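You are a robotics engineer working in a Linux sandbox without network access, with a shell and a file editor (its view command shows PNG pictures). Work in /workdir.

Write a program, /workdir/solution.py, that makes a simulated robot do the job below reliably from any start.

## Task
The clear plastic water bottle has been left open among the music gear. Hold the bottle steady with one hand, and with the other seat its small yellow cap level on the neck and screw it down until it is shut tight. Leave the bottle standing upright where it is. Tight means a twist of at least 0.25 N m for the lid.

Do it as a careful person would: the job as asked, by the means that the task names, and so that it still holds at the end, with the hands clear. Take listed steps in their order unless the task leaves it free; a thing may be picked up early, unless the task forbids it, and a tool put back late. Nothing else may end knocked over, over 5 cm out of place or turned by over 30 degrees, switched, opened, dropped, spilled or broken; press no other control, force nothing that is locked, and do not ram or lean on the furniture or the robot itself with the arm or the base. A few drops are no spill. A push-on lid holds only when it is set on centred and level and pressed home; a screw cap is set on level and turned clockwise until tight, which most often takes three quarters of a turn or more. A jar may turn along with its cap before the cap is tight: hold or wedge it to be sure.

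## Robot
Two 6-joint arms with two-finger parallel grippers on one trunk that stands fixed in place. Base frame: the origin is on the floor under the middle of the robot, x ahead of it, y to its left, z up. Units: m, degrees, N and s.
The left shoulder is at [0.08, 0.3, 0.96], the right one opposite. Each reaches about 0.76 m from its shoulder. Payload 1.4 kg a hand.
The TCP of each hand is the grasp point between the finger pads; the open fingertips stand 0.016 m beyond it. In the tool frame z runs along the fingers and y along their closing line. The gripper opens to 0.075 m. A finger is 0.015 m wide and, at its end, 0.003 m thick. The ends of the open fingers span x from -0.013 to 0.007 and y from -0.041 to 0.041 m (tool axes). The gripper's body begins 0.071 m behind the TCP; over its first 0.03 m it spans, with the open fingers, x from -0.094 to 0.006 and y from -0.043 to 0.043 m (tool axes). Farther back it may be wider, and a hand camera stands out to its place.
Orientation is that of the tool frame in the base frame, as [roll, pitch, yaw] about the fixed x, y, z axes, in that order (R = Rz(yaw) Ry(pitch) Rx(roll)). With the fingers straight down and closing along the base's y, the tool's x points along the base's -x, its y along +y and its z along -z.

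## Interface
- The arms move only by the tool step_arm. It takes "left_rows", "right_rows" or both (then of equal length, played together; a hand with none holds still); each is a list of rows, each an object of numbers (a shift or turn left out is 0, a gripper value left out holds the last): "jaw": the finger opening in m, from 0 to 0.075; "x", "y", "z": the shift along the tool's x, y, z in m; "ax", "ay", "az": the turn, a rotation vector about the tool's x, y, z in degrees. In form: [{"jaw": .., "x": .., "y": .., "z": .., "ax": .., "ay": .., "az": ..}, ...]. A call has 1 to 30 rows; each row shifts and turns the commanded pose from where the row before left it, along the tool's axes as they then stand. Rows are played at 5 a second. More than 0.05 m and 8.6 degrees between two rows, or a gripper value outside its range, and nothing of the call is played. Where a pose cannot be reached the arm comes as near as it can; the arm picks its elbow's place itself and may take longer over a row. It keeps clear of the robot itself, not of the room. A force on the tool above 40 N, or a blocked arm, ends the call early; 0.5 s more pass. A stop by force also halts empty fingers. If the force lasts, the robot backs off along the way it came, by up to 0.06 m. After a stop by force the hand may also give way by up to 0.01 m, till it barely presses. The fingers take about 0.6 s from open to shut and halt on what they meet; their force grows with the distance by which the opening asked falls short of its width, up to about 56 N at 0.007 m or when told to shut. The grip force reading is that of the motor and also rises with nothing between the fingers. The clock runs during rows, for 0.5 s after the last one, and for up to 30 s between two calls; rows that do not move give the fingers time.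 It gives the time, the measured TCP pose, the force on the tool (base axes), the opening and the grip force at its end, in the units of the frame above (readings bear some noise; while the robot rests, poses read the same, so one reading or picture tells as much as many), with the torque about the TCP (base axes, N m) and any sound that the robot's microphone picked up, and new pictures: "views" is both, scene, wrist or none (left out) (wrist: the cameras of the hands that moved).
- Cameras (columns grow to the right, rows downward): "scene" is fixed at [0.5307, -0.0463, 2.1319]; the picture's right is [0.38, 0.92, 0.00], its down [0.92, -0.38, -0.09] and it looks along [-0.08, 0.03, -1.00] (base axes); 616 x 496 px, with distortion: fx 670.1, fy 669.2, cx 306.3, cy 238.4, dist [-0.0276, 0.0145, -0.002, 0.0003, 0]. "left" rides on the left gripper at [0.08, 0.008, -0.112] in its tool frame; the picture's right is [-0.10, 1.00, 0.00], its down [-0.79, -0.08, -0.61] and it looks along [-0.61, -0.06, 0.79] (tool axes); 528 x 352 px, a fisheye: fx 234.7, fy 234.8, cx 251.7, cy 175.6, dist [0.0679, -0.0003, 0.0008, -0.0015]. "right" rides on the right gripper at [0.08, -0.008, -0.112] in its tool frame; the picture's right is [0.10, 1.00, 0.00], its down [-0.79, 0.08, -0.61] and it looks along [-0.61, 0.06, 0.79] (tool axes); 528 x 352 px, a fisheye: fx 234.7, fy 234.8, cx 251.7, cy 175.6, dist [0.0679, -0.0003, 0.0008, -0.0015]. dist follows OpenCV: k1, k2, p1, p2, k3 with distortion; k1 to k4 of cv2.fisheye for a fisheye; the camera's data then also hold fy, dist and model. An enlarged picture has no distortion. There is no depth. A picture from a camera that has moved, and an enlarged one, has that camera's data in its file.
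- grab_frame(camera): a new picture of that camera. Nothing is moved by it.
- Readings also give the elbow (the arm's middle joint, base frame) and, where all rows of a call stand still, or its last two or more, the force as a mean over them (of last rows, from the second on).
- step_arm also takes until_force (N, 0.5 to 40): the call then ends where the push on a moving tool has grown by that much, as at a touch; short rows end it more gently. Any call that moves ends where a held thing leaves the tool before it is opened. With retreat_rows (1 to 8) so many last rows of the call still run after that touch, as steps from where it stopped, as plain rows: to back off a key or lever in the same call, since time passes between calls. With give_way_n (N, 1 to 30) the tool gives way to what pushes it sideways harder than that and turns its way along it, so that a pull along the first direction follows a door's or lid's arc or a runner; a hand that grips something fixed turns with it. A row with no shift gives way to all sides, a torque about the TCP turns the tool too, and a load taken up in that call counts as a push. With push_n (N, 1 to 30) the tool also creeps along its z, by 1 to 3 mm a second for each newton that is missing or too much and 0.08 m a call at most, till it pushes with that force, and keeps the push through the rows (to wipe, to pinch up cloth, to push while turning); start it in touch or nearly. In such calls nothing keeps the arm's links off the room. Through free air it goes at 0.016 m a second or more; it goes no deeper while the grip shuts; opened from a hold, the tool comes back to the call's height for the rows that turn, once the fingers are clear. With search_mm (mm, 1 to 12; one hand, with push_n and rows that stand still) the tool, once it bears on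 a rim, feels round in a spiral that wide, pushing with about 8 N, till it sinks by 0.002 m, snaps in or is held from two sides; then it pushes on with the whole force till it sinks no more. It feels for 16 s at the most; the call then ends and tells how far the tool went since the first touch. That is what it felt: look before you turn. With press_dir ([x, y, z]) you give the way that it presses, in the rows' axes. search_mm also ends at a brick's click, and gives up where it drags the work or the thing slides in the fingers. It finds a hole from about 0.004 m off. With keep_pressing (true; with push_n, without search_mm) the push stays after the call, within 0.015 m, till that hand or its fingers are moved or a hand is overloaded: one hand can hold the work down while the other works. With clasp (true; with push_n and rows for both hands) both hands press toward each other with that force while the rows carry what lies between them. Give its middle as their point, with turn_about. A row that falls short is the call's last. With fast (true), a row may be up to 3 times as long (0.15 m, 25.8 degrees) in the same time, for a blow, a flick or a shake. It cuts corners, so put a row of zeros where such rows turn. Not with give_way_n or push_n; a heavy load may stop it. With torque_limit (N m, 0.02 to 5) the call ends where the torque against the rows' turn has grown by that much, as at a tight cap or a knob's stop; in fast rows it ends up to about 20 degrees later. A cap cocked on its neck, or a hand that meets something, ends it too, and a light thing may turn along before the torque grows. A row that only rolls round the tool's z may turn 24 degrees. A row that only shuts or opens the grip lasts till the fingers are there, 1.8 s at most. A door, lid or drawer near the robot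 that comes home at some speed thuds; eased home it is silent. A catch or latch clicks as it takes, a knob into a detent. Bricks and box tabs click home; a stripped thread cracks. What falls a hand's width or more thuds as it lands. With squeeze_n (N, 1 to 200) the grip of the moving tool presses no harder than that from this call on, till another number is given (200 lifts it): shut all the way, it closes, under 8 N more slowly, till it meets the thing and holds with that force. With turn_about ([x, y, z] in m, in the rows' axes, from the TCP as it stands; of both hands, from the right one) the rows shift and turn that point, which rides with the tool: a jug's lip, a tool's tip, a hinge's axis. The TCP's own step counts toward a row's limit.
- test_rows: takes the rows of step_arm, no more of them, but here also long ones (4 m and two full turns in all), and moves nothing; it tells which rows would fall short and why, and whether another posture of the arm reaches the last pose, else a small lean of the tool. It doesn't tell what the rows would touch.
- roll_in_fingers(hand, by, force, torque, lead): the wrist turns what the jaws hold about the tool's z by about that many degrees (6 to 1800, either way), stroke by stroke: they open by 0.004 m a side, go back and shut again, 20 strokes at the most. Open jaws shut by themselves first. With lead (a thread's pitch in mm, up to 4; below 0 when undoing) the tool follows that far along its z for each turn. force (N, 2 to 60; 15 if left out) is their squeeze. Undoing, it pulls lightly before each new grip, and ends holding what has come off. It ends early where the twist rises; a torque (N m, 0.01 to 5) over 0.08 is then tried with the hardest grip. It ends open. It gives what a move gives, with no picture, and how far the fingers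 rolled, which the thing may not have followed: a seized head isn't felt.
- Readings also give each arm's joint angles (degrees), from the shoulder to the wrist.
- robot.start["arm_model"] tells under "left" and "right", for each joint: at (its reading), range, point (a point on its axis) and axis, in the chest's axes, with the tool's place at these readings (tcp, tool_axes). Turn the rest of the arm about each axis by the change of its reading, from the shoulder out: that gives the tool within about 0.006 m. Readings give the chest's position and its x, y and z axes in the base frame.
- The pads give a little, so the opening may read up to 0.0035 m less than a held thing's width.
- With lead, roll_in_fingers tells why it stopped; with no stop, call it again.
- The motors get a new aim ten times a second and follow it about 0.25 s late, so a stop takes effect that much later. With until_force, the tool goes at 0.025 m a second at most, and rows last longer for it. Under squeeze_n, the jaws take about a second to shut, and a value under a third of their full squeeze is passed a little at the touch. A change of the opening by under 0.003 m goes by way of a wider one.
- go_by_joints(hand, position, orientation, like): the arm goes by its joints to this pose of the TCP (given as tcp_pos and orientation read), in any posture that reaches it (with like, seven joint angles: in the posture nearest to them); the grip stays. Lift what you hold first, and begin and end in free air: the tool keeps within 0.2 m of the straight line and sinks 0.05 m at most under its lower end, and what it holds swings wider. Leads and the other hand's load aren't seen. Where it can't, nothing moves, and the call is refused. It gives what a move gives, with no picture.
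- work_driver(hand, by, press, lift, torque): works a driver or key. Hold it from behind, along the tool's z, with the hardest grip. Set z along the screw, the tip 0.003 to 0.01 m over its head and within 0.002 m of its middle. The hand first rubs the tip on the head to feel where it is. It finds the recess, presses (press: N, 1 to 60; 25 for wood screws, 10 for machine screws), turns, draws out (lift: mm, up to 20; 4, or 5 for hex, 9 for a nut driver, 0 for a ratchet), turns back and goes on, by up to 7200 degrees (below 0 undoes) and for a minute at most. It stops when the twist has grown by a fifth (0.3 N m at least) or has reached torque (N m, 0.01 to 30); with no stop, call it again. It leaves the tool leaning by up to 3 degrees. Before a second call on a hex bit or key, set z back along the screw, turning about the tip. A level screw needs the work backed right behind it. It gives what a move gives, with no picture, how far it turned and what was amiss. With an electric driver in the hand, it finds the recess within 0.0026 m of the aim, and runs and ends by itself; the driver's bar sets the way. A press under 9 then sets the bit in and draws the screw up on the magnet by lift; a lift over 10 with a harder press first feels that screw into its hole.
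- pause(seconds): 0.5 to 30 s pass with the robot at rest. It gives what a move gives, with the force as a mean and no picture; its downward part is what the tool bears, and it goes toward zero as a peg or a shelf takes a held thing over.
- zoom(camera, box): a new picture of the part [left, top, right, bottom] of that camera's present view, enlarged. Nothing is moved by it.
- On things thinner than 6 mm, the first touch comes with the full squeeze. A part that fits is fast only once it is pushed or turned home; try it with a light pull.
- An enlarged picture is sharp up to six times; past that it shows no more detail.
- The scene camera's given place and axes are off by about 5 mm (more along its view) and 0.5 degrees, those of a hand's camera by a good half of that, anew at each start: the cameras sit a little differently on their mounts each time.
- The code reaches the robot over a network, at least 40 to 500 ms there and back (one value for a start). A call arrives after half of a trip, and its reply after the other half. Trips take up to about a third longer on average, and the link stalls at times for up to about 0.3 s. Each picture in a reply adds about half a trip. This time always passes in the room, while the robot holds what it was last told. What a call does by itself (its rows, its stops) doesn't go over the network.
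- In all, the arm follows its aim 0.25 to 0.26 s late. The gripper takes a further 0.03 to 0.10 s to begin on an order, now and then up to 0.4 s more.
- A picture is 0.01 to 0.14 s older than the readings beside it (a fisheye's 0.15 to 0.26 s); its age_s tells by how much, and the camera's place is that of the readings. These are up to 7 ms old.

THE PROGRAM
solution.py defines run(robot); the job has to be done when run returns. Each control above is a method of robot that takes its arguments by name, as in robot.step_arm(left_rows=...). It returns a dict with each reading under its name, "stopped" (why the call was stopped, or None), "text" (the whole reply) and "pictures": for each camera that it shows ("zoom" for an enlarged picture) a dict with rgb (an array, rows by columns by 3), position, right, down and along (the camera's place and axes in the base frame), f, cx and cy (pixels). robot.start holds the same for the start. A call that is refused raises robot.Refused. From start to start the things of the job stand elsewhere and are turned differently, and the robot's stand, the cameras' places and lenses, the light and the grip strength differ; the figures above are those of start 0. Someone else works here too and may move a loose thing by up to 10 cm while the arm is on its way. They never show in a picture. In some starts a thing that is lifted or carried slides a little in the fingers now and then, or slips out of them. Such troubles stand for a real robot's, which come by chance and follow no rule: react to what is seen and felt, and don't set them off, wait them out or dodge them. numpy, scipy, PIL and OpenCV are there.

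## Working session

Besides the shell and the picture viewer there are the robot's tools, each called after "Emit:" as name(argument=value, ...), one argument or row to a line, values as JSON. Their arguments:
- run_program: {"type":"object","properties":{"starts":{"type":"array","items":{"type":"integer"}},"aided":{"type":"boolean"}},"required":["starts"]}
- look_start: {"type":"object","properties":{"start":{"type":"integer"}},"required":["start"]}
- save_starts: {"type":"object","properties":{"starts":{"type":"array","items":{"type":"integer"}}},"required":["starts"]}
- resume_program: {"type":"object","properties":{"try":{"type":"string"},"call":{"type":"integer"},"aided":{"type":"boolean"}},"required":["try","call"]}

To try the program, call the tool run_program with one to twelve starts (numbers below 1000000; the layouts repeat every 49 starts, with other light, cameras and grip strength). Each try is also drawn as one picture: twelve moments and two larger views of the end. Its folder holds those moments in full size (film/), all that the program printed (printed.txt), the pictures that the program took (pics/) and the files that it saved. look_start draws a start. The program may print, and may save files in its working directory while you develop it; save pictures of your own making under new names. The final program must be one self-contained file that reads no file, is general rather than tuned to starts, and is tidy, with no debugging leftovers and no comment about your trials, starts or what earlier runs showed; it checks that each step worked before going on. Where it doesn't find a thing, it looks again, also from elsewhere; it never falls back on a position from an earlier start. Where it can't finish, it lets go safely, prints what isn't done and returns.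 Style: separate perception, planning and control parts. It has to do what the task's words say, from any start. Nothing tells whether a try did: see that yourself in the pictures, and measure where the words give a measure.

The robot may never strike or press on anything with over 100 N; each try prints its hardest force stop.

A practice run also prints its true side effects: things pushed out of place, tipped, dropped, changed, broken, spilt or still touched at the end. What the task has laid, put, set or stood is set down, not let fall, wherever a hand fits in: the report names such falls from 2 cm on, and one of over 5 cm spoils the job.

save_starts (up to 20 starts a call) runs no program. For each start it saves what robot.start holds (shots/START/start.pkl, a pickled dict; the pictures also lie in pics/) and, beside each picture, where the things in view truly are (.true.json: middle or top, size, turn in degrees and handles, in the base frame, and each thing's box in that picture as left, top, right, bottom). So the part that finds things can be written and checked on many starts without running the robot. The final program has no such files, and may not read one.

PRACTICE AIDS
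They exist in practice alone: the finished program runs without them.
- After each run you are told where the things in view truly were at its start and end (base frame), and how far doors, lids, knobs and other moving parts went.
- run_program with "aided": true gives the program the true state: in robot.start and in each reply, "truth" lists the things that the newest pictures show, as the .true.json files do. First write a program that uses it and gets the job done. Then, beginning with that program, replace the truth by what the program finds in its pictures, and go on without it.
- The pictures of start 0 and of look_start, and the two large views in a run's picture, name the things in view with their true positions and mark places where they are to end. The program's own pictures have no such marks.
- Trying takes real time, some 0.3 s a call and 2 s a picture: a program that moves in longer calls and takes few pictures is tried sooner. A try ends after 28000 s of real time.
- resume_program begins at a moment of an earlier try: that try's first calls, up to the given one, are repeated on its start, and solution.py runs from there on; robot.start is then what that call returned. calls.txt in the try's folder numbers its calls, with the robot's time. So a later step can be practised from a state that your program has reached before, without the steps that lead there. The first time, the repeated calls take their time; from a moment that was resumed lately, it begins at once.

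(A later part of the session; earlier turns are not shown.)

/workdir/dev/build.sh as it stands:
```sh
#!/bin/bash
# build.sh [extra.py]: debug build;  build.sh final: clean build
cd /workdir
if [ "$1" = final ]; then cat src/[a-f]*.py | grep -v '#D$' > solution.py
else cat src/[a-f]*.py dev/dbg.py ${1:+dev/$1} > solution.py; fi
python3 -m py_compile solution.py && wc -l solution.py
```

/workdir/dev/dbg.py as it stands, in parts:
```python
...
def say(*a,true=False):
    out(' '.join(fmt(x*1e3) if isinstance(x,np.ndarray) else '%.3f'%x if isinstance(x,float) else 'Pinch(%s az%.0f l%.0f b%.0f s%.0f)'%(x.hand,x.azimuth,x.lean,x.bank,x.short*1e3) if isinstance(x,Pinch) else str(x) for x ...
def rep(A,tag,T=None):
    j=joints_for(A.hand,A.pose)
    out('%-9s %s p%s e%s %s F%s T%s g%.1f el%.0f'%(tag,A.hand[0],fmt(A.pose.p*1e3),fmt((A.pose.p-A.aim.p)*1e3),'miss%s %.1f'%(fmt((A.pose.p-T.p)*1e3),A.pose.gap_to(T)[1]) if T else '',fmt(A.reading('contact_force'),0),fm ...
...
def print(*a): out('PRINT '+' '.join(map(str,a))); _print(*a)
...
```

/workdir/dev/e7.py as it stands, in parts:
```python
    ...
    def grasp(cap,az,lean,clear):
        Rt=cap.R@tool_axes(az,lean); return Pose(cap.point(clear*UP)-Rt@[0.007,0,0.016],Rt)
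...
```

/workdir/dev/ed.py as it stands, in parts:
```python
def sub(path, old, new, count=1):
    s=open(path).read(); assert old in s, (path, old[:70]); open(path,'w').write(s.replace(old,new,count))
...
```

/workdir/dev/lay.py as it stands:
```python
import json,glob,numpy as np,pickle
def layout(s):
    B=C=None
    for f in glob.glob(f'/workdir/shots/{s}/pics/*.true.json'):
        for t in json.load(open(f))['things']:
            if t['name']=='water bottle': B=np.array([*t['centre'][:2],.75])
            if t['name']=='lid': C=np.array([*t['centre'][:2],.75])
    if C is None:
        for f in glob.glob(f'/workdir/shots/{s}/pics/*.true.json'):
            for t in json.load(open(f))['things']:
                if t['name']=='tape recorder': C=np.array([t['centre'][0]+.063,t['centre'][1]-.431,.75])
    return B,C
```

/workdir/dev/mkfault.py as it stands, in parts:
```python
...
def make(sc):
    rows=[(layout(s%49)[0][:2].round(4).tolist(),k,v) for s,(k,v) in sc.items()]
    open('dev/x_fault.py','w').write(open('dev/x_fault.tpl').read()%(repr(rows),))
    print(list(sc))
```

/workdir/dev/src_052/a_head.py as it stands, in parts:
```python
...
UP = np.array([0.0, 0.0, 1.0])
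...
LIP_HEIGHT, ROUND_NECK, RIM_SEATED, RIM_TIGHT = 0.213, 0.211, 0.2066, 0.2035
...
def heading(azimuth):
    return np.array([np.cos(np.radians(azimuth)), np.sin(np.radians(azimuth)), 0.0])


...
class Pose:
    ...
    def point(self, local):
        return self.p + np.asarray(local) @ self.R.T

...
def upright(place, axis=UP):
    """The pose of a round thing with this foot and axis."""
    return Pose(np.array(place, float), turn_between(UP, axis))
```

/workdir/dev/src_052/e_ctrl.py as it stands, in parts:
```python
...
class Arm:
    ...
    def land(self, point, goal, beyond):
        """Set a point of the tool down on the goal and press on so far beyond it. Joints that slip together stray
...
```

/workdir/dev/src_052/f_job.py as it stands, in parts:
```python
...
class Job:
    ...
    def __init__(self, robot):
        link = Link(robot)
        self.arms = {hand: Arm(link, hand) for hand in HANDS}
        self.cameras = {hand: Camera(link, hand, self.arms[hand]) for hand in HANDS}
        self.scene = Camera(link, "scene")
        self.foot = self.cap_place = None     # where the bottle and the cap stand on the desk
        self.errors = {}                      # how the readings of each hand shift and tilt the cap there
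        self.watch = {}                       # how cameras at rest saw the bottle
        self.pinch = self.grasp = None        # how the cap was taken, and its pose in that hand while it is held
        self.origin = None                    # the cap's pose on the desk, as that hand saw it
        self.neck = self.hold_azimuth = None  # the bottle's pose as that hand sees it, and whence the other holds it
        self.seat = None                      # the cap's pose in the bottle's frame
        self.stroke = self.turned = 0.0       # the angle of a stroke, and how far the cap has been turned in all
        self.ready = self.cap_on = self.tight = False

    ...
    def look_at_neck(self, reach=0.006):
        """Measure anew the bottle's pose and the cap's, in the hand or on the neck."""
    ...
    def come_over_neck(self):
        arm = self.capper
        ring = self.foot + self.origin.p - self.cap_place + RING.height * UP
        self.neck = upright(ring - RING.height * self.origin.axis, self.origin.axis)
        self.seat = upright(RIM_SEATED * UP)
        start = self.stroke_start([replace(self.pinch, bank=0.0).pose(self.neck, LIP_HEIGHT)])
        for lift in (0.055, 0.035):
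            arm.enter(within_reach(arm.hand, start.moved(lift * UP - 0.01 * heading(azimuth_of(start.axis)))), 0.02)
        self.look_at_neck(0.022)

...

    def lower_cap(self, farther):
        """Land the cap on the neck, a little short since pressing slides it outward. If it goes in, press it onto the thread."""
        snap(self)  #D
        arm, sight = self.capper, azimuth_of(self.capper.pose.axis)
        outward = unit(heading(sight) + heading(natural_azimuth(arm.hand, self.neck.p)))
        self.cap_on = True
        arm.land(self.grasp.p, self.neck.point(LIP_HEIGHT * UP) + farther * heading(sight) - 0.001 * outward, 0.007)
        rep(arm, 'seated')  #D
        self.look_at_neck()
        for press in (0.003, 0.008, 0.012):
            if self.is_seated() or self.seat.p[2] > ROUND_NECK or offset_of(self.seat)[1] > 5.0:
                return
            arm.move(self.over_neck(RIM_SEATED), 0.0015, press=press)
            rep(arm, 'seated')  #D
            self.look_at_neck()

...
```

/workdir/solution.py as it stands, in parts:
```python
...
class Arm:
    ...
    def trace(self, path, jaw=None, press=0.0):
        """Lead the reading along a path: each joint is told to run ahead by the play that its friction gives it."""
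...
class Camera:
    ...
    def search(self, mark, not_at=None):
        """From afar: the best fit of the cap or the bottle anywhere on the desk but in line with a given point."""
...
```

View /workdir/dev/m_934202.png

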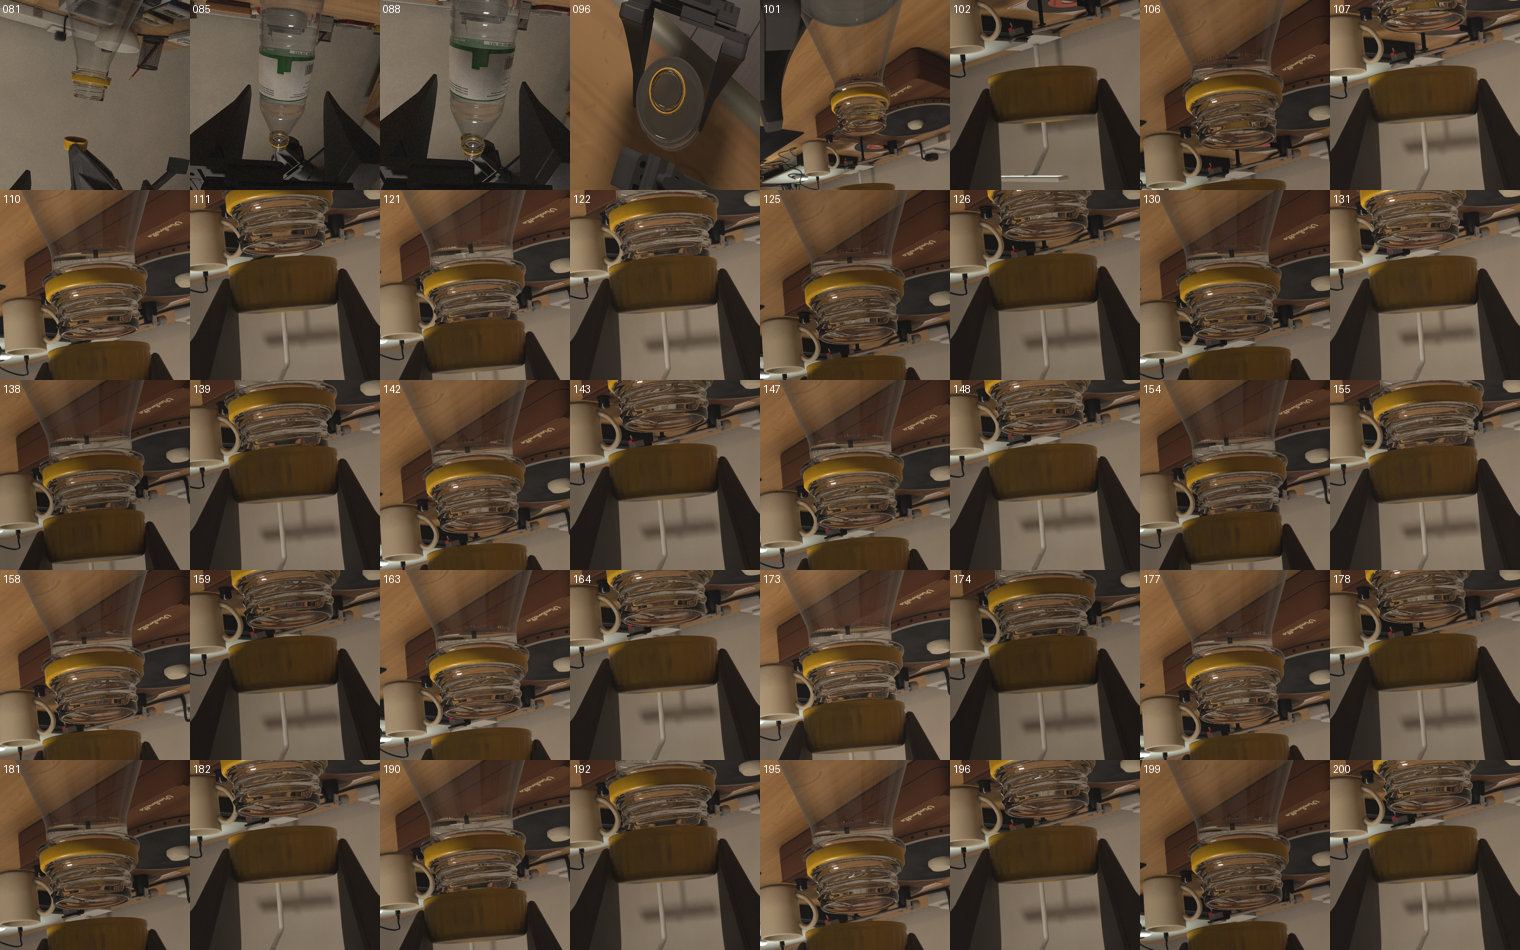

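```bash
cd /workdir && sed -n 55,190p src/e_ctrl.py; cat dev/dbg.py | head -80
```

```text
        """Play one row for each pose. The robot rounds each row, so the next one starts from the rounded result."""
        for first in range(0, len(poses), 30):
            rows, last = [], self.aim
            for pose in poses[first:first + 30]:
                step = last.inverse() @ pose
                shift, swing = np.round(step.p, 4), np.round(np.degrees(rotvec_of(step.R)), 2)
                rows.append(dict(zip(("x", "y", "z", "ax", "ay", "az"), map(float, (*shift, *swing)))))
                last = last @ Pose(shift, turn(np.radians(swing)))
            if jaw is not None:
                rows[0]["jaw"] = self.jaw = float(jaw)
            reply = self.link.call("step_arm", **{self.hand + "_rows": rows}, **options)
            self.aim, self.at_rest = last, False
            if reply["stopped"] or "out of reach" in reply["text"]:
                self.anchor()
            if reply["stopped"]:
                raise Trouble(reply["stopped"])

    def rest(self):
        """Wait until the arm has stopped swinging."""
        for _ in range(6):
            if not self.at_rest:
                before = self.pose
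                self.link.call("pause", seconds=0.5)
                self.at_rest = self.pose.gap_to(before)[0] < 0.0005
                say('rest', self.pose.p - before.p)  #D

    def anchor(self):
        """Rows are relative to a command that cannot be read, so make it known: tell the arm the pose that it is in."""
        self.rest()
        self.aim, self.at_rest = self.pose, False
        with suppress(Trouble):
            self.link.call("go_by_joints", hand=self.hand, position=self.reading("tcp_pos").tolist(),
                           orientation=self.reading("orientation").tolist(), like=self.reading("joint angles").tolist())
        say('anchored', self.pose.p - self.aim.p)  #D

    def trace(self, path, jaw=None, press=0.0):
        """Lead the reading along a path: each joint is told to run ahead by the play that its friction gives it."""
        before, told = joints_for(self.hand, self.pose), joints_for(self.hand, self.aim)
        lead = np.zeros(6) if before is None or told is None else np.clip(told - before - JOINT_SAG, -JOINT_PLAY, JOINT_PLAY)
        aims = [self.aim]
        for pose in path:
            joints = joints_for(self.hand, pose)
            if joints is not None and before is not None:
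                lead = np.clip(lead + 3.0 * (joints - before), -JOINT_PLAY, JOINT_PLAY)
                pose = arm_chain(self.hand, joints + lead + JOINT_SAG)[2]
            aims += line(aims[-1], pose.moved(-press * UP), 0.045, 8.0)
            before = joints
        was = self.pose  #D
        self.play(aims[1:] + aims[-1:], jaw)
        leads(self, was, path, press)  #D

    def move(self, target, stride=0.03, jaw=None, press=0.0):
        """Go straight by this stride, or by a shorter one where the elbow is near its stretch and would have to race."""
        path = [self.pose, *line(self.pose, target, stride / 4, 2.0)]
        bends = [0.0 if joints is None else joints[2] for joints in (joints_for(self.hand, pose) for pose in path)]
        efforts = [max(distance / stride, angle / 7.0, abs(bend) / (ELBOW_PACE * stride))
                   for (distance, angle), bend in zip(map(Pose.gap_to, path, path[1:]), np.diff(bends))]
        run = np.append(0.0, np.cumsum(efforts))
        shares = np.interp(np.linspace(0.0, run[-1], int(run[-1]) + 2)[1:], run, np.linspace(0.0, 1.0, len(run)))
        self.trace([path[0].toward(target, share) for share in shares], jaw, press)

    def enter(self, target, stride=0.03, jaw=None):
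        """Move, and note where from."""
        self.way_in.append(self.pose)
        self.move(target, stride, jaw)

    def leave(self):
        """Go back by the noted poses."""
        while self.way_in:
            self.move(self.way_in[-1], 0.012 if self.pose.gap_to(self.way_in[-1])[0] < 0.07 else 0.025)
            self.way_in.pop()

    def grip(self, squeeze, dip=0.0):
        """Shut the fingers, with the command brought back to the reading so that a nudge does not set the joints sliding.
        A dip of the shoulder's command, in degrees, keeps the hand from riding up."""
        joints = joints_for(self.hand, self.pose)
        aim = self.pose if joints is None else arm_chain(self.hand, joints + JOINT_SAG + dip * SHOULDER)[2]
        self.play(line(self.aim, aim, 0.005, 2.0))
        self.play([aim], 0.0, squeeze_n=squeeze)

    def release(self, opening):
        """If the fingers are shut, stop pushing and open them well clear of what they hold."""
        if self.jaw == 0.0:
            self.move(self.pose)
            self.play([self.aim], min(max(opening, self.gap + 0.012), WIDE_OPENING))

    def settle(self, target, across, height):
        """Creep until the reading lies on the target, within these distances and a degree. The joints move in jumps, so
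        each try allows a little more."""
        wanted = joints_for(self.hand, target)
        for ease in np.linspace(1.0, 2.4, 12):
            miss = target.p - self.pose.p
            now, told = joints_for(self.hand, self.pose), joints_for(self.hand, self.aim)
            there = max(np.hypot(*miss[:2]) / across, abs(miss[2]) / height, self.pose.gap_to(target)[1]) < ease
            there or say('settle', -miss)  #D
            if there or wanted is None or now is None or told is None:
                return
            error = wanted - now
            way = np.sign(error)
            play = np.maximum(0.7 * JOINT_PLAY - way * (told - now), 0) * (np.abs(error) > 0.25 * JOINT_PLAY)
            lead = np.clip(told - now + way * play, -1.5 * JOINT_PLAY, 1.5 * JOINT_PLAY)
            aim = arm_chain(self.hand, now + lead + 0.7 * error)[2]
            self.play(line(self.aim, aim, 0.01, 5.0) + [aim])

    def land(self, point, goal, beyond):
        """Set a point of the tool down on the goal and press on so far beyond it. Joints that slip together stray
        sideways, so the swing and the wrist's pitch take aim first, and then the shoulder sinks alone."""
        def turns(depth=0.0):
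            joints = joints_for(self.hand, self.pose)
            if joints is None:
                raise Trouble("the arm is at its full stretch")
            return joints, turns_to(self.hand, joints, point, goal - depth * UP)

        joints, first = turns()
        aimed, lead = joints + JOINT_SAG + first * np.isfinite(JOINT_FINE), np.zeros(6)
        for _ in range(20):
            left = turns()[1]
            way = np.sign(left) * (np.abs(left) > JOINT_FINE)
            lead = way * np.clip(way * lead + 0.2 * JOINT_PLAY, 0.25 * JOINT_PLAY, 2.4 * JOINT_PLAY)
            aim = arm_chain(self.hand, aimed + lead)[2]
            self.play(line(self.aim, aim, 0.004, 2.0) + [aim])
            say('aiming %.2f %.2f %.2f' % tuple(left[[0, 1, 3]]))  #D
            if not way.any():
                break
        sinking = np.linspace(0.2, 1.0, 16) * (turns(beyond)[1][1] + JOINT_PLAY[1])
        self.play([arm_chain(self.hand, aimed + angle * SHOULDER)[2] for angle in sinking])


# ---------------------------------------------------------------- control: the cameras

class Camera:
    """The fixed camera, or the one that rides on an arm."""

    def __init__(self, link, name, arm=None):
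        self.link, self.name, self.arm = link, name, arm
        self.first_view = View(link.start["pictures"][name])


import pickle,sys
np.set_printoptions(precision=1,suppress=True,linewidth=200)
LOG=[]; LINES=[]; NOW={'truth':{}, 'clock':0,'n':0,'said':''}; STOP_AT_TROUBLE=False
def fmt(a,n=1): return '['+' '.join('%.*f'%(n,x) for x in np.ravel(a))+']'
def out(s): LINES.append('%3d %5.1f %s'%(NOW['n'],NOW['clock'],s))
def tr():
    return ' | '+' '.join('%s%s y%.0f t%d'%(k[0],fmt(np.array(t['centre'])*1e3,0),t['yaw'],t['tilt']) for k,t in NOW['truth'].items())
def say(*a,true=False):
    out(' '.join(fmt(x*1e3) if isinstance(x,np.ndarray) else '%.3f'%x if isinstance(x,float) else 'Pinch(%s az%.0f l%.0f b%.0f s%.0f)'%(x.hand,x.azimuth,x.lean,x.bank,x.short*1e3) if isinstance(x,Pinch) else str(x) for x in a)+(tr() if true else ''))
def rep(A,tag,T=None):
    j=joints_for(A.hand,A.pose)
    out('%-9s %s p%s e%s %s F%s T%s g%.1f el%.0f'%(tag,A.hand[0],fmt(A.pose.p*1e3),fmt((A.pose.p-A.aim.p)*1e3),'miss%s %.1f'%(fmt((A.pose.p-T.p)*1e3),A.pose.gap_to(T)[1]) if T else '',fmt(A.reading('contact_force'),0),fmt(A.reading('torque'),2),A.gap*1e3,-1 if j is None else j[2]))
def turned(job,angle):
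    A=job.capper; r=A.link.readings; h=job.holder.hand
    out('  turn %.0f T%s F%s g%.1f H%s'%(angle,fmt(A.reading('torque'),2),fmt(r[A.hand+'_contact_force'],0),A.gap*1e3,fmt(r[h+'_torque'],2)))
LEADS=[]
def leads(A,was,path,press):
    js=[joints_for(A.hand,x) for x in ([was]+list(path))[-2:]+[A.aim,A.pose,was]]
    if all(j is not None for j in js): LEADS.append((NOW['n'],A.hand,press,len(path),*js,A.reading('contact_force'),A.reading('torque')))
SNAPS={}
def enc(x):
    if isinstance(x,Pose): return 'Pose(np.array(%r),np.array(%r))'%(x.p.tolist(),x.R.tolist())
    if isinstance(x,np.ndarray): return 'np.array(%r)'%x.tolist()
    if isinstance(x,Pinch): return 'Pinch(%r,%r,%r,%r,%r)'%(x.hand,float(x.azimuth),float(x.lean),float(x.bank),float(x.short))
    if isinstance(x,dict): return '{'+','.join('%r:%s'%(k,enc(v)) for k,v in x.items())+'}'
    if isinstance(x,(list,tuple)): return '['+','.join(map(enc,x))+']'
    return repr(x.item() if isinstance(x,np.generic) else x)
def snap(job):
    SNAPS[NOW['n']]=enc({'job':{k:v for k,v in vars(job).items() if k not in('arms','cameras','scene','watch')},'arms':{h:{k:getattr(a,k) for k in('aim','jaw','way_in')} for h,a in job.arms.items()},'mount':{h:c.mount_error for h,c in job.cameras.items()}})
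    out('SNAP')
def restore(robot,S):
    pics={n:robot.grab_frame(camera=n)['pictures'][n] for n in('scene','left','right')}
    robot.start={**robot.pause(seconds=.5),'pictures':pics}
    job=Job(robot); vars(job).update(S['job'])
    for h in HANDS: vars(job.arms[h]).update(S['arms'][h]); job.cameras[h].mount_error=S['mount'][h]
    return job
class Spy:
    def __init__(s,r): s._r=r; s.start=r.start; s.Refused=r.Refused; s.note(r.start,'start')
    def note(s,r,name):
        NOW['clock']=r.get('clock',NOW['clock'])
        for t in r.get('truth',[]):
            if t['name'] in('lid','water bottle'):
                old=NOW['truth'].get(t['name'])
                if old and np.linalg.norm(np.subtract(old['centre'],t['centre']))>.012 and t['centre'][2]<.87: out('TRUTH %s %s -> %s tilt %s'%(t['name'],old['centre'],t['centre'],t['tilt']))
                NOW['truth'][t['name']]=t
        if r.get('pictures'):
            LOG.append((str(NOW['n']),{'pictures':{k:{**p,'rgb':cv2.imencode('.png',np.ascontiguousarray(p['rgb']))[1]} for k,p in r['pictures'].items()},'truth':r.get('truth')}))
        if r.get('stopped'): out('STOPPED '+r['stopped'][:200])
        for l in r.get('text','').split('\n'):
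            if any(w in l.lower() for w in('sound','thud','crack','click','short','near as')): out('TEXT '+l[:200])
    def __getattr__(s,name):
        def call(**k):
            r=getattr(s._r,name)(**k); NOW['n']+=1; s.note(r,name); return r
        return call
_run=run; _print=print
def print(*a): out('PRINT '+' '.join(map(str,a))); _print(*a)
def run(robot):
    try: _run(Spy(robot))
    finally:
        open('trace.txt','w').write('\n'.join(LINES)+'\n'); pickle.dump(SNAPS,open('snaps.pkl','wb')); pickle.dump(LEADS,open('leads.pkl','wb')); pickle.dump(LOG,open('log.pkl','wb')); _print('calls',NOW['n'],'clock',NOW['clock'])
```

```bash
cd /workdir && dev/build.sh
```

```text
1581 solution.py
```

Emit:
run_program(
  starts=[934202,762324],
  aided=true,
)

```text
start 934202: the program ran to its end; ended at 324 s after 222 calls; force stops 0; side effects: none; picture: runs/054_start934202/film.png
truly, at the start (base frame, m): water bottle middle [0.467, 0.074, 0.856], turned 159.0 degrees; tape record key middle [0.514, 0.412, 0.793], slid to -0.0 (shut 0.0, open 0.002); tape play key middle [0.537, 0.39, 0.793], slid to -0.0 (shut 0.0, open 0.002); tape rewind key middle [0.559, 0.367, 0.793], slid to -0.0 (shut 0.0, open 0.002); tape stop key middle [0.582, 0.344, 0.793], slid to -0.0 (shut 0.0, open 0.002); cassette middle [0.424, 0.509, 0.756], turned -37.0 degrees; tape recorder lid middle [0.606, 0.436, 0.807], turned to -0.0 degrees (shut 0.0, open 100.0); tape recorder middle [0.622, 0.453, 0.778], turned -45.0 degrees; cassette middle [0.491, 0.576, 0.756], turned -46.0 degrees; velvet record brush middle [0.7, 0.233, 0.763], turned -35.0 degrees; sponge middle [0.301, 0.612, 0.766]; marker pen middle [0.732, 0.371, 0.759], turned 40.0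 degrees; top desk drawers desk drawer middle [0.495, 0.255, 0.504], slid to 0.0 (shut 0.0, open 0.385); cassette middle [0.559, 0.643, 0.756], turned -55.0 degrees; rechargeable battery middle [0.34, 0.681, 0.757], turned -5.0 degrees; lid middle [0.686, 0.021, 0.756], turned -45.0 degrees
truly, at the end (base frame, m): water bottle middle [0.471, 0.073, 0.856], turned 158.0 degrees; lid middle [0.471, 0.073, 0.96], turned 88.0 degrees; tape rewind key middle [0.559, 0.367, 0.793], slid to -0.0 (shut 0.0, open 0.002); tape stop key middle [0.582, 0.344, 0.793], slid to -0.0 (shut 0.0, open 0.002); tape recorder lid middle [0.606, 0.436, 0.807], turned to -0.0 degrees (shut 0.0, open 100.0); cassette middle [0.424, 0.509, 0.756], turned -37.0 degrees
truly, parts that move: tape record key slides from 0 (shut) to 2 (open) mm: -0 at the start, -0 to -0 on the way, -0 at the end; tape play key slides from 0 (shut) to 2 (open) mm: -0 at the start, -0 to -0 on the way, -0 at the end; tape rewind key slides from 0 (shut) to 2 (open) mm: -0 at the start, -0 to -0 on the way, -0 at the end; tape stop key slides from 0 (shut) to 2 (open) mm: -0 at the start, -0 to -0 on the way, -0 at the end; tape recorder lid turns from 0 (shut) to 100 (open) degrees: -0 at the start, -0 to -0 on the way, -0 at the end; top desk drawers desk drawer slides from 0 (shut) to 385 (open) mm: 0 at the start, 0 to 0 on the way, 0 at the end; speed switch slides from 0 (shut) to 30 (open) mm: 0 at the start, 0 to 0 on the way, 0 at the end; platter turns from 0 (shut) to 360 (open) degrees: -0 at the start, -0 to -0 on the way, -0 at the end
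Setback: the cap lies too far for this pinch of the right hand.
The cap is screwed on tight.
The bottle stands free.
calls 222 clock 322.8

start 762324: the program ran to its end; ended at 279 s after 191 calls; force stops 0; side effects: none; picture: runs/054_start762324/film.png
truly, at the start (base frame, m): water bottle middle [0.506, 0.113, 0.856], turned 91.0 degrees; tape record key middle [0.479, 0.377, 0.793], slid to -0.0 (shut 0.0, open 0.002); tape play key middle [0.501, 0.354, 0.793], slid to -0.0 (shut 0.0, open 0.002); tape rewind key middle [0.524, 0.332, 0.793], slid to -0.0 (shut 0.0, open 0.002); tape stop key middle [0.547, 0.309, 0.793], slid to -0.0 (shut 0.0, open 0.002); tape recorder lid middle [0.57, 0.401, 0.807], turned to -0.0 degrees (shut 0.0, open 100.0); cassette middle [0.389, 0.474, 0.756], turned -37.0 degrees; tape recorder middle [0.587, 0.417, 0.778], turned -45.0 degrees; cassette middle [0.456, 0.541, 0.756], turned -46.0 degrees; velvet record brush middle [0.665, 0.198, 0.763], turned -35.0 degrees; marker pen middle [0.696, 0.336, 0.759], turned 40.0 degrees; sponge middle [0.265, 0.576, 0.766]; cassette middle [0.523, 0.608, 0.756], turned -55.0 degrees; rechargeable battery middle [0.304, 0.645, 0.757], turned -5.0 degrees; top desk drawers desk drawer middle [0.46, 0.22, 0.504], slid to 0.0 (shut 0.0, open 0.385); lid middle [0.651, -0.014, 0.756], turned -45.0 degrees
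truly, at the end (base frame, m): water bottle middle [0.508, 0.115, 0.856], turned 90.0 degrees; lid middle [0.508, 0.115, 0.96], turned 93.0 degrees; tape record key middle [0.479, 0.377, 0.793], slid to -0.0 (shut 0.0, open 0.002); tape play key middle [0.501, 0.354, 0.793], slid to -0.0 (shut 0.0, open 0.002); tape rewind key middle [0.524, 0.332, 0.793], slid to -0.0 (shut 0.0, open 0.002); tape stop key middle [0.547, 0.309, 0.793], slid to -0.0 (shut 0.0, open 0.002); tape recorder lid middle [0.57, 0.401, 0.807], turned to -0.0 degrees (shut 0.0, open 100.0); cassette middle [0.389, 0.474, 0.756], turned -37.0 degrees; tape recorder middle [0.587, 0.417, 0.778], turned -45.0 degrees; velvet record brush middle [0.665, 0.198, 0.763], turned -35.0 degrees; cassette middle [0.456, 0.541, 0.756], turned -46.0 degrees
truly, parts that move: tape record key slides from 0 (shut) to 2 (open) mm: -0 at the start, -0 to -0 on the way, -0 at the end; tape play key slides from 0 (shut) to 2 (open) mm: -0 at the start, -0 to -0 on the way, -0 at the end; tape rewind key slides from 0 (shut) to 2 (open) mm: -0 at the start, -0 to -0 on the way, -0 at the end; tape stop key slides from 0 (shut) to 2 (open) mm: -0 at the start, -0 to -0 on the way, -0 at the end; tape recorder lid turns from 0 (shut) to 100 (open) degrees: -0 at the start, -0 to -0 on the way, -0 at the end; top desk drawers desk drawer slides from 0 (shut) to 385 (open) mm: 0 at the start, 0 to 0 on the way, 0 at the end; speed switch slides from 0 (shut) to 30 (open) mm: 0 at the start, 0 to 0 on the way, 0 at the end; record player start key slides from 0 (shut) to 2 (open) mm: -0 at the start, -0 to -0 on the way, -0 at the end
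The cap is screwed on tight.
The bottle stands free.
calls 191 clock 278.1
```

```bash
cd /workdir && dev/build.sh final && cmp solution.py dev/safe_052.py; for s in 934202 762324; do echo == $s; grep -h ' neck \|seated\|PRINT\|stroke\|line up' runs/054_start$s/trace.txt | sed 's/ y-\?[0-9]* t/ t/g' | cut -c1-150 | head -60; done
```

```text
1489 solution.py
== 934202
 25  34.9 PRINT Setback: the cap lies too far for this pinch of the right hand.
 73 110.3 stroke 70.000 az -1 lean 54 slack 151
 78 116.3 neck [-7.7 -1.7 248.7] [-2.1 -0.4] h [9.3 -0.3 16.7] | w[468 74 857] t0 l[459 72 1006] t2
 78 116.3 stroke 70.000 az -1 lean 53 slack 142
 81 122.8 line up   l p[460.5 72.5 997.4] e[-0.9 1.2 -9.5] miss[-0.8 0.3 -3.0] 0.6 F[-0 -0 -3] T[0.00 -0.04 0.02] g30.4 el87
 84 124.1 neck [-0.7 -0.3 225.3] [1.3 -0.8] h [8.8 -0.4 16.7] | w[468 74 857] t0 l[466 74 982] t2
 85 127.3 line up   l p[460.6 73.1 993.9] e[-0.5 -1.3 -3.8] miss[-0.3 0.0 1.9] 0.1 F[5 -4 2] T[0.02 0.05 0.01] g30.4 el89
 88 128.6 neck [-0.2 -0.2 221.9] [-0.2 -0.2] h [8.9 -0.1 16.4] | w[468 74 857] t0 l[466 74 979] t1
 94 140.3 seated    l p[463.3 71.7 983.5] e[1.6 -0.9 9.9]  F[-5 4 -0] T[-0.04 0.02 0.01] g30.4 el89
 97 141.7 neck [2.6 -1.4 212.3] [1.0 -0.8] h [9.1 -0.0 16.5] | w[468 74 857] t0 l[469 73 969] t1
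101 146.1 neck [3.2 -1.8 221.0] [1.5 -0.8] h [9.0 -0.2 16.6] | w[468 74 857] t0 l[469 73 978] t2
101 146.1 stroke 70.000 az -1 lean 53 slack 148
102 149.2 line up   l p[460.4 72.4 993.6] e[0.9 0.3 -4.1] miss[0.2 -0.4 1.5] 0.1 F[3 -3 1] T[0.01 0.08 0.00] g30.4 el89
105 150.5 neck [0.4 0.5 221.5] [-0.8 -0.4] h [9.1 -0.2 16.3] | w[468 74 857] t0 l[466 75 978] t1
111 162.2 seated    l p[461.0 70.7 983.8] e[1.5 -0.4 10.9]  F[-3 4 2] T[0.02 0.06 -0.07] g30.4 el89
114 163.6 neck [1.0 -1.4 212.7] [0.8 -0.9] h [9.1 -0.4 16.6] | w[468 74 857] t0 l[467 73 969] t2
118 168.1 neck [0.4 -1.0 220.3] [1.0 -1.5] h [8.8 -0.2 16.6] | w[468 74 857] t0 l[467 73 977] t2
118 168.1 stroke 70.000 az -1 lean 53 slack 147
119 171.0 line up   l p[460.3 73.0 992.8] e[-0.4 -0.2 -4.1] miss[-0.0 0.4 1.1] 0.1 F[2 -4 1] T[0.08 0.05 0.01] g30.4 el89
122 172.4 neck [-0.9 -1.0 221.0] [-0.3 -0.2] h [9.0 -0.2 16.7] | w[468 74 857] t0 l[465 74 978] t0
130 186.8 seated    l p[462.3 72.4 977.9] e[-1.3 -0.8 4.5]  F[-0 0 2] T[-0.09 0.04 -0.03] g30.4 el90
133 188.1 neck [2.8 -0.1 206.1] [0.5 -0.1] h [9.1 -0.3 17.0] | w[468 75 857] t0 l[468 74 963] t0
147 206.3 neck [-0.4 0.6 206.5] [-0.6 -0.4] h [9.0 -0.7 17.1] | w[469 74 857] t0 l[469 74 962] t0
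147 206.3 stroke 70.000 az -1 lean 54 slack 161
151 214.6 neck [1.4 0.1 206.2] [-1.1 0.4] h [9.1 0.7 14.3] | w[469 75 857] t0 l[469 74 962] t0
168 237.4 neck [-0.2 0.8 205.7] [-0.4 -0.1] h [9.0 -1.3 17.1] | w[469 74 856] t0 l[469 74 961] t0
168 237.4 stroke 70.000 az -1 lean 54 slack 161
172 245.7 neck [1.3 0.1 205.5] [-1.6 0.7] h [9.0 1.4 14.6] | w[469 74 857] t0 l[469 74 961] t0
189 269.6 neck [-0.2 0.2 204.7] [-0.3 -0.3] h [9.2 -1.5 15.8] | w[470 74 857] t0 l[470 75 961] t0
189 269.6 stroke 70.000 az -1 lean 54 slack 162
193 277.9 neck [1.8 -0.1 204.6] [-1.7 0.4] h [9.5 1.6 13.8] | w[470 74 857] t0 l[470 75 961] t0
210 300.4 neck [-0.1 -0.2 203.9] [-0.5 -0.4] h [11.5 -3.4 15.0] | w[471 75 857] t1 l[471 77 960] t1
221 322.8 PRINT The cap is screwed on tight.
222 322.8 PRINT The bottle stands free.
== 762324
 58  78.6 stroke 60.000 az 75 lean 54 slack 19
 63  84.4 neck [-9.8 -23.8 244.7] [-0.4 2.2] h [13.6 -1.6 12.7] | w[506 113 857] t0 l[497 90 1001] t4
 63  84.4 stroke 57.500 az 73 lean 54 slack 20
 64  88.3 line up   r p[509.0 123.7 1014.7] e[-1.3 -3.7 3.8] miss[0.5 -0.2 1.1] 0.2 F[-5 -4 -2] T[-0.03 0.01 0.05] g30.6 el32
 67  89.6 neck [2.4 0.6 229.9] [0.1 -0.1] h [13.6 -1.7 12.8] | w[506 113 857] t0 l[509 113 986] t2
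 69  93.6 line up   r p[506.5 123.4 1003.7] e[1.7 -1.7 -9.7] miss[-0.9 -0.4 -1.0] 0.2 F[8 4 2] T[-0.02 0.01 0.04] g30.6 el37
 72  95.0 neck [0.0 -0.2 217.7] [0.5 0.4] h [13.7 -1.5 12.5] | w[506 113 856] t0 l[507 113 974] t2
 74 101.5 seated    r p[507.1 123.3 991.3] e[-0.6 -1.1 5.9]  F[-8 -6 -2] T[0.07 -0.25 -0.02] g30.6 el37
 77 102.8 neck [-0.3 0.5 206.8] [0.7 -0.2] h [13.4 -1.9 12.7] | w[506 113 857] t0 l[507 113 963] t0
 90 118.0 neck [0.6 0.0 206.1] [0.5 -0.3] h [15.1 -1.3 12.0] | w[507 114 857] t0 l[507 114 963] t0
 90 118.0 stroke 70.000 az 83 lean 58 slack 20
 95 129.0 neck [-0.2 0.3 206.3] [-0.4 0.0] h [13.6 -6.3 22.3] | w[507 113 857] t0 l[507 114 962] t0
113 154.3 neck [0.9 0.2 204.9] [3.2 0.9] h [12.1 -2.9 12.6] | w[507 115 857] t1 l[508 116 962] t1
113 154.3 stroke 70.000 az 80 lean 54 slack 19
118 165.9 neck [-0.2 0.4 205.3] [-0.5 0.7] h [12.8 -5.6 24.7] | w[507 114 857] t0 l[507 115 962] t0
139 193.5 neck [1.3 0.4 204.5] [0.7 -0.2] h [8.5 -0.3 14.4] | w[508 115 857] t0 l[509 115 961] t0
139 193.5 stroke 70.000 az 84 lean 58 slack 20
144 205.1 neck [-0.1 0.1 204.8] [-0.5 0.1] h [13.9 -5.5 23.6] | w[508 114 857] t0 l[508 114 961] t0
163 230.6 neck [0.7 0.1 203.9] [-0.3 -0.6] h [12.0 -1.6 12.8] | w[509 116 857] t1 l[510 116 960] t1
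163 230.6 stroke 70.000 az 83 lean 58 slack 23
168 242.1 neck [-0.1 -0.0 204.0] [-0.6 0.2] h [13.5 -6.7 24.8] | w[509 115 857] t0 l[509 115 960] t0
179 256.7 neck [0.3 1.3 203.5] [-0.4 1.4] h [8.7 -1.7 13.9] | w[507 115 857] t0 l[507 116 960] t0
190 278.1 PRINT The cap is screwed on tight.
191 278.1 PRINT The bottle stands free.
```

```bash
cd /workdir && cat > dev/t_land.py <<'E'
import glob,re,numpy as np
pairs=[];first=[];allr=[]
for d in sorted(glob.glob('runs/0*_start*')):
    try: L=open(d+'/trace.txt').read().split('\n'); S=open(d+'/solution.py').read()
    except: continue
    if 'sinking = np.linspace' not in S: continue
    az=None;seq=[];wait=False
    for l in L:
        m=re.search(r'stroke \S+ az (\S+)',l)
        if m: az=np.radians(float(m.group(1)))
        if 'SNAP' in l: wait=True
        m=re.search(r' neck \[(\S+) (\S+) (\S+)\]',l)
        if m and wait:
            wait=False; x,y,z=map(float,m.groups())
            seq.append((x*np.cos(az)+y*np.sin(az),-x*np.sin(az)+y*np.cos(az),z))
    if seq: first.append(seq[0]); allr+=seq
    if len(seq)>1: print(d[5:],' '.join('(%.1f %.1f %.0f)'%s for s in seq))
first=np.array(first); print(len(first),'first in',np.mean(first[:,2]<210.5))
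a=np.array(allr); m=a[:,2]>210.5
print('miss lateral abs',np.round(np.sort(np.abs(a[m,1])),1))
E
python3 dev/t_land.py; grep -n "^ROUND_NECK\|ROUND_NECK *=\|JOINT_FINE *=\|JOINT_PLAY *=\|LIP_HEIGHT.*=" src/*.py | head
```

```text
040_start24 (1.2 -1.6 214) (-1.1 0.1 207) (1.4 -2.5 213) (-1.5 0.1 207) (-1.1 0.2 209) (-1.1 0.2 207) (-1.1 -1.2 212) (2.7 -0.7 213) (-1.0 0.5 208) (-3.4 -0.8 213) (-0.4 0.3 206) (-1.3 -0.7 213)
047_start69 (1.3 -0.8 214) (0.1 0.2 207)
047_start73 (2.0 -0.2 214) (-1.2 0.2 207)
048_start23 (0.2 -0.2 213) (1.5 -0.7 212) (2.5 -0.1 206)
048_start25 (0.9 0.1 214) (-1.2 0.1 207)
048_start26 (0.7 -2.3 214) (1.8 -0.8 214) (2.4 -1.1 213) (-5.5 1.2 207)
048_start36 (0.7 0.2 211) (0.3 -1.0 213) (1.1 0.1 207)
048_start37 (0.6 1.1 214) (-0.7 -0.7 213) (-1.2 0.2 207)
048_start40 (1.7 -0.9 214) (-1.7 -2.1 213) (2.6 -0.4 214) (-0.8 0.1 207)
049_start152 (0.6 -0.5 212) (0.2 -0.1 213) (1.3 0.2 207)
049_start155 (1.6 -1.6 213) (-0.8 -0.4 214) (2.1 -0.1 206)
049_start175 (1.8 -1.5 213) (-0.6 0.1 207)
049_start216 (-0.3 0.5 212) (-1.0 0.1 207)
050_start51 (1.3 0.3 213) (-0.2 0.4 213) (1.8 -2.1 213) (2.2 -1.5 213) (-1.4 0.9 213) (2.4 0.0 206)
050_start52 (2.0 -1.1 214) (-1.7 0.1 207)
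050_start59 (1.9 -1.5 213) (0.6 -0.1 213) (0.4 0.2 207)
050_start60 (0.5 -0.4 215) (-0.5 -1.1 215) (2.1 -1.6 215) (1.4 -0.6 215) (-0.0 0.9 215) (3.1 -0.3 215) (1.9 -0.2 215) (-0.4 -0.8 215) (2.2 0.5 214) (1.0 -0.7 215) (3.3 -0.7 215) (0.5 -0.4 216) (-1.4 0.1 215) (3.3 -0.8 215) (2.9 -0.6 215) (0.0 -0.3 215) (-0.2 -0.1 214) (-1.1 -1.1 214) (2.9 -0.0 214) (0.1 0.3 214) (-2.7 -0.2 215) (5.2 -2.4 214) (0.6 -1.0 214) (-1.3 -0.2 215) (-0.0 -0.6 216) (-0.8 0.1 215) (3.3 -0.7 215) (0.8 -1.2 214) (-4.1 -1.1 215) (4.1 -1.3 214) (-1.5 -0.6 215) (-2.3 -0.8 215) (2.3 -1.5 216) (-1.4 0.1 216) (3.7 -1.4 215) (1.5 -0.7 215) (-2.1 0.3 216) (4.2 -0.2 215) (2.9 -0.7 215) (-1.9 -1.9 216) (-1.0 -1.0 214) (2.2 -2.9 213) (1.1 -1.9 214) (1.5 -0.9 215) (-1.9 -1.1 214) (3.4 -4.7 213) (2.3 -2.2 213) (1.2 -1.9 214)
050_start61 (3.2 0.0 214) (-0.4 0.2 207)
054_start934202 (2.6 -1.4 212) (1.0 -1.4 213) (2.8 -0.1 206)
47 first in 0.5957446808510638
miss lateral abs [0.  0.  0.1 0.1 0.1 0.1 0.1 0.1 0.1 0.2 0.2 0.2 0.2 0.2 0.2 0.2 0.3 0.3
 0.3 0.3 0.3 0.4 0.4 0.4 0.4 0.4 0.5 0.5 0.5 0.6 0.6 0.6 0.6 0.7 0.7 0.7
 0.7 0.7 0.7 0.7 0.7 0.7 0.8 0.8 0.8 0.8 0.8 0.8 0.9 0.9 0.9 0.9 1.  1.
 1.  1.1 1.1 1.1 1.1 1.1 1.1 1.1 1.2 1.2 1.3 1.4 1.4 1.4 1.5 1.5 1.5 1.5
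 1.6 1.6 1.6 1.9 1.9 1.9 2.1 2.1 2.2 2.3 2.4 2.5 2.9 4.7]
src/a_head.py:20:LIP_HEIGHT, ROUND_NECK, RIM_SEATED, RIM_TIGHT = 0.213, 0.211, 0.2066, 0.2035
src/e_ctrl.py:6:JOINT_PLAY = np.array([0.21, 0.83, 0.5, 0.45, 0.28, 0.26])
src/e_ctrl.py:9:JOINT_FINE = np.array([0.045, np.inf, np.inf, 0.15, np.inf, np.inf])
```

```bash
cd /workdir && cat dev/mkfault.py; cat dev/x_fault.tpl; cat dev/ed.py; for d in runs/050_start*; do echo "$d: $(grep -h 'PRINT\|FAULT' $d/trace.txt | cut -c11-90 | tail -4 | tr '\n' '|')"; done
```

```text
import sys; sys.path.insert(0,'dev')
from lay import layout
def make(sc):
    rows=[(layout(s%49)[0][:2].round(4).tolist(),k,v) for s,(k,v) in sc.items()]
    open('dev/x_fault.py','w').write(open('dev/x_fault.tpl').read()%(repr(rows),))
    print(list(sc))

# fault injection: the scenario is chosen by the layout
SCEN=%s
def scenario():
    b=np.array(NOW['truth']['water bottle']['centre'][:2])
    return min(SCEN,key=lambda s:np.linalg.norm(b-s[0]))[1:]
ST={'done':False}
_survey=Job.survey; _watch=Job.watch_bottle; _hold=Job.hold_bottle; _fetch=Job.fetch_cap; _line=Job.line_cap_up; _take=Job.take_cap; _down=Job.put_cap_down
def survey2(self,mark,hands,not_at=None):
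    foot=_survey(self,mark,hands,not_at); kind,v=ST['s']
    if not ST['done'] and foot is not None and ((kind=='cap' and mark is CAP) or (kind=='bottle' and mark is RING)):
        ST['done']=True; ST['true']=foot; out('FAULT %%s offset %%s'%%(kind,v)); foot=foot+[*v,0]
    return foot
def watch2(self,idle):
    kind,v=ST['s']
    if kind=='bottle' and 'true' in ST:
        fake=self.foot; self.foot=ST.pop('true'); _watch(self,idle); self.foot=fake
        for f in self.watch.values(): f.foot=f.foot+[*v,0]; f.pose=f.pose.moved(np.array([*v,0]))
    else: _watch(self,idle)
def drop(job):
    arm=job.capper; ST['done']=True; out('FAULT drop')
    arm.play([arm.aim],0.05); arm.play([arm.aim],0.0); arm.anchor(); raise Trouble('the held thing left the tool')
def hold2(self):
    kind,v=ST['s']
    if not ST['done'] and kind=='bottle2': ST['done']=True; out('FAULT bottle2 %%s'%%(v,)); self.foot=self.foot+[*v,0]
    if not ST['done'] and kind=='drop_high': drop(self)
    _hold(self)
def take2(self,pinch,shorts):
    _take(self,pinch,shorts); kind,v=ST['s']
    if not ST['done'] and kind=='drop_low': self.capper.move(self.capper.pose.moved(v*UP),0.01); drop(self)
    if not ST['done'] and kind=='slide':
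        ST['done']=True; out('FAULT slide'); g=self.grasp
        self.grasp=Pose(g.p+[v[0],0,v[1]],turn(np.radians([0,v[2],0]))@g.R)
def line2(self):
    kind,v=ST['s']
    if not ST['done'] and kind=='drop_neck': drop(self)
    _line(self)
Job.survey=survey2; Job.watch_bottle=watch2; Job.hold_bottle=hold2; Job.take_cap=take2; Job.line_cap_up=line2
_run0=_run
def _run(robot):
    ST['s']=scenario(); _run0(robot)
def sub(path, old, new, count=1):
    s=open(path).read(); assert old in s, (path, old[:70]); open(path,'w').write(s.replace(old,new,count))
def between(path, a, b, new):
    s=open(path).read(); i=s.index(a); j=s.index(b,i) if b else len(s); open(path,'w').write(s[:i]+new+s[j:])
A,P,K,D,E,J=('src/%s.py'%n for n in('a_head','b_percep','c_kin','d_plan','e_ctrl','f_job'))
runs/050_start49: FAULT cap offset (0.0, -0.09)|PRINT Setback: the cap is no longer where it was seen.|PRINT The cap is screwed on tight.|PRINT The bottle stands free.|
runs/050_start50: PRINT Setback: the neck is not where it should be.|PRINT Setback: the cap lies too far for this pinch of the left hand.|PRINT The cap is screwed on tight.|PRINT The bottle stands free.|
runs/050_start51: FAULT bottle offset (-0.06, 0.06)|PRINT Setback: the bottle has been moved.|PRINT The cap is screwed on tight.|PRINT The bottle stands free.|
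runs/050_start52: FAULT bottle offset (0.0, 0.09)|PRINT Setback: the bottle has been moved.|PRINT The cap is screwed on tight.|PRINT The bottle stands free.|
runs/050_start53: FAULT bottle2 (-0.05, -0.07)|PRINT Looking for the bottle again: the bottle is no longer where it was seen.|PRINT The cap is screwed on tight.|PRINT The bottle stands free.|
runs/050_start56: PRINT Setback: stopped in row 2 (left hand): the force on the tool passed its li|PRINT Setback: stopped in row 4 (left hand): the force on the tool passed its li|PRINT Not done: the cap is not screwed on tight.|PRINT Not done: the hands could not be taken clear.|
runs/050_start58: FAULT drop|PRINT Setback: the held thing left the tool.|PRINT The cap is screwed on tight.|PRINT The bottle stands free.|
runs/050_start59: FAULT drop|PRINT Setback: the held thing left the tool.|PRINT The cap is screwed on tight.|PRINT The bottle stands free.|
runs/050_start60: 1 PRINT Setback: the cap does not take the thread.|8 PRINT Setback: the cap does not take the thread.|1 PRINT Not done: the cap is not screwed on tight.|1 PRINT The bottle stands free.|
runs/050_start61: FAULT slide|PRINT The cap is screwed on tight.|PRINT The bottle stands free.|
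runs/050_start63: FAULT slide|PRINT The cap is screwed on tight.|PRINT The bottle stands free.|
runs/050_start64: PRINT Setback: the cap is no longer where it was seen.|PRINT Setback: no hand can get at the cap.|PRINT Not done: the cap is not screwed on tight.|PRINT The bottle stands free.|
```

```bash
cd /workdir && cat > /tmp/e.py <<'E'
import sys; sys.path.insert(0,'dev')
from ed import *
s=open(J).read(); i=s.index('    def lower_cap'); print(s[i:i+1100])
E
python3 /tmp/e.py; grep -n "SCEN=" dev/x_fault.py | cut -c1-900; grep -h FAULT runs/050_start{50,56,60,64}/trace.txt
```

```text
    def lower_cap(self, farther):
        """Land the cap on the neck, a little short since pressing slides it outward. If it goes in, press it onto the thread."""
        snap(self)  #D
        arm, sight = self.capper, azimuth_of(self.capper.pose.axis)
        outward = unit(heading(sight) + heading(natural_azimuth(arm.hand, self.neck.p)))
        self.cap_on = True
        arm.land(self.grasp.p, self.neck.point(LIP_HEIGHT * UP) + farther * heading(sight) - 0.001 * outward, 0.007)
        rep(arm, 'seated')  #D
        self.look_at_neck()
        for press in (0.003, 0.008, 0.012):
            if self.is_seated() or self.seat.p[2] > ROUND_NECK or offset_of(self.seat)[1] > 5.0:
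                return
            arm.move(self.over_neck(RIM_SEATED), 0.0015, press=press)
            rep(arm, 'seated')  #D
            self.look_at_neck()

    def is_seated(self, height=RIM_SEATED):
        off, slant = offset_of(self.seat)
        return self.seat.p[2] < height + 0.0013 and off < 0.004 and slant < 6.0

    def twist(self, sense):
        """Turn the cap through one stroke; tell whether
3:SCEN=[([0.535, -0.001], 'cap', (0.0, -0.09)), ([0.486, 0.093], 'cap', (-0.04, -0.04)), ([0.535, -0.028], 'bottle', (-0.06, 0.06)), ([0.507, 0.019], 'bottle', (0.0, 0.09)), ([0.52, 0.045], 'bottle2', (-0.05, -0.07)), ([0.561, -0.064], 'bottle2', (0.03, 0.05)), ([0.508, -0.064], 'drop_low', 0.03), ([0.528, 0.023], 'drop_high', 0), ([0.53, 0.03], 'drop_neck', 0), ([0.476, 0.155], 'slide', (0.004, -0.005, 12)), ([0.454, 0.12], 'slide', (-0.003, 0.006, -20)), ([0.505, 0.03], 'drop_low', 0.08)]
 14  17.5 FAULT cap offset (-0.04, -0.04)
 42  59.2 FAULT bottle2 (0.03, 0.05)
 62  71.5 FAULT drop
 38  44.2 FAULT drop
```

```bash
cd /workdir && cat > /tmp/e.py <<'E'
import sys; sys.path.insert(0,'dev')
from ed import *
sub(J,'''        """Land the cap on the neck, a little short since pressing slides it outward. If it goes in, press it onto the thread."""
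''','''        """Land the cap on the neck, a little short since pressing slides it outward. If it goes in, press it onto the thread;
        if it stays on the lip, note how far it has strayed to the side."""
''')
sub(J,'''        self.cap_on = True
        arm.land(self.grasp.p, self.neck.point(LIP_HEIGHT * UP) + farther * heading(sight) - 0.001 * outward, 0.007)
        rep(arm, 'seated')  #D
        self.look_at_neck()
''','''        across = heading(sight + 90)
        goal = self.neck.point(LIP_HEIGHT * UP) + farther * heading(sight) - 0.001 * outward - self.stray * across
        self.cap_on = True
        arm.land(self.grasp.p, goal, 0.007)
        rep(arm, 'seated')  #D
        self.look_at_neck()
        if self.seat.p[2] > ROUND_NECK:
            self.stray += np.clip(0.6 * across @ self.neck.R[:, :2] @ self.seat.p[:2], -0.0008, 0.0008)
            say('stray', np.array([self.stray]))  #D
''')
sub(J,'''        self.seat = upright(RIM_SEATED * UP)
        start =''','''        self.seat, self.stray = upright(RIM_SEATED * UP), 0.0
        start =''')
sub(J,'''        self.stroke = self.turned = 0.0 ''','''        self.stray = 0.0                      # how far the cap goes to the left of its aim as it lands
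        self.stroke = self.turned = 0.0 ''')
E
python3 /tmp/e.py && grep -n "def heading" -A3 src/*.py && python3 - <<'E'
import sys; sys.path.insert(0,'/workdir/dev')
import os; os.chdir('/workdir')
from mkfault import make
make({56:('bottle2',(0.03,0.05)),50:('cap',(-0.04,-0.04)),53:('bottle2',(0.06,0.06)),51:('bottle',(0.05,-0.07)),61:('slide',(0.004,-0.005,12)),59:('drop_high',0),52:('bottle2',(-0.02,0.03)),934202:('none',0)})
E
dev/build.sh x_fault.py; python3 -c "print(934202%49)"
```

```text
src/a_head.py:54:def heading(azimuth):
src/a_head.py-55-    return np.array([np.cos(np.radians(azimuth)), np.sin(np.radians(azimuth)), 0.0])
src/a_head.py-56-
src/a_head.py-57-
[56, 50, 53, 51, 61, 59, 52, 934202]
1629 solution.py
17
```

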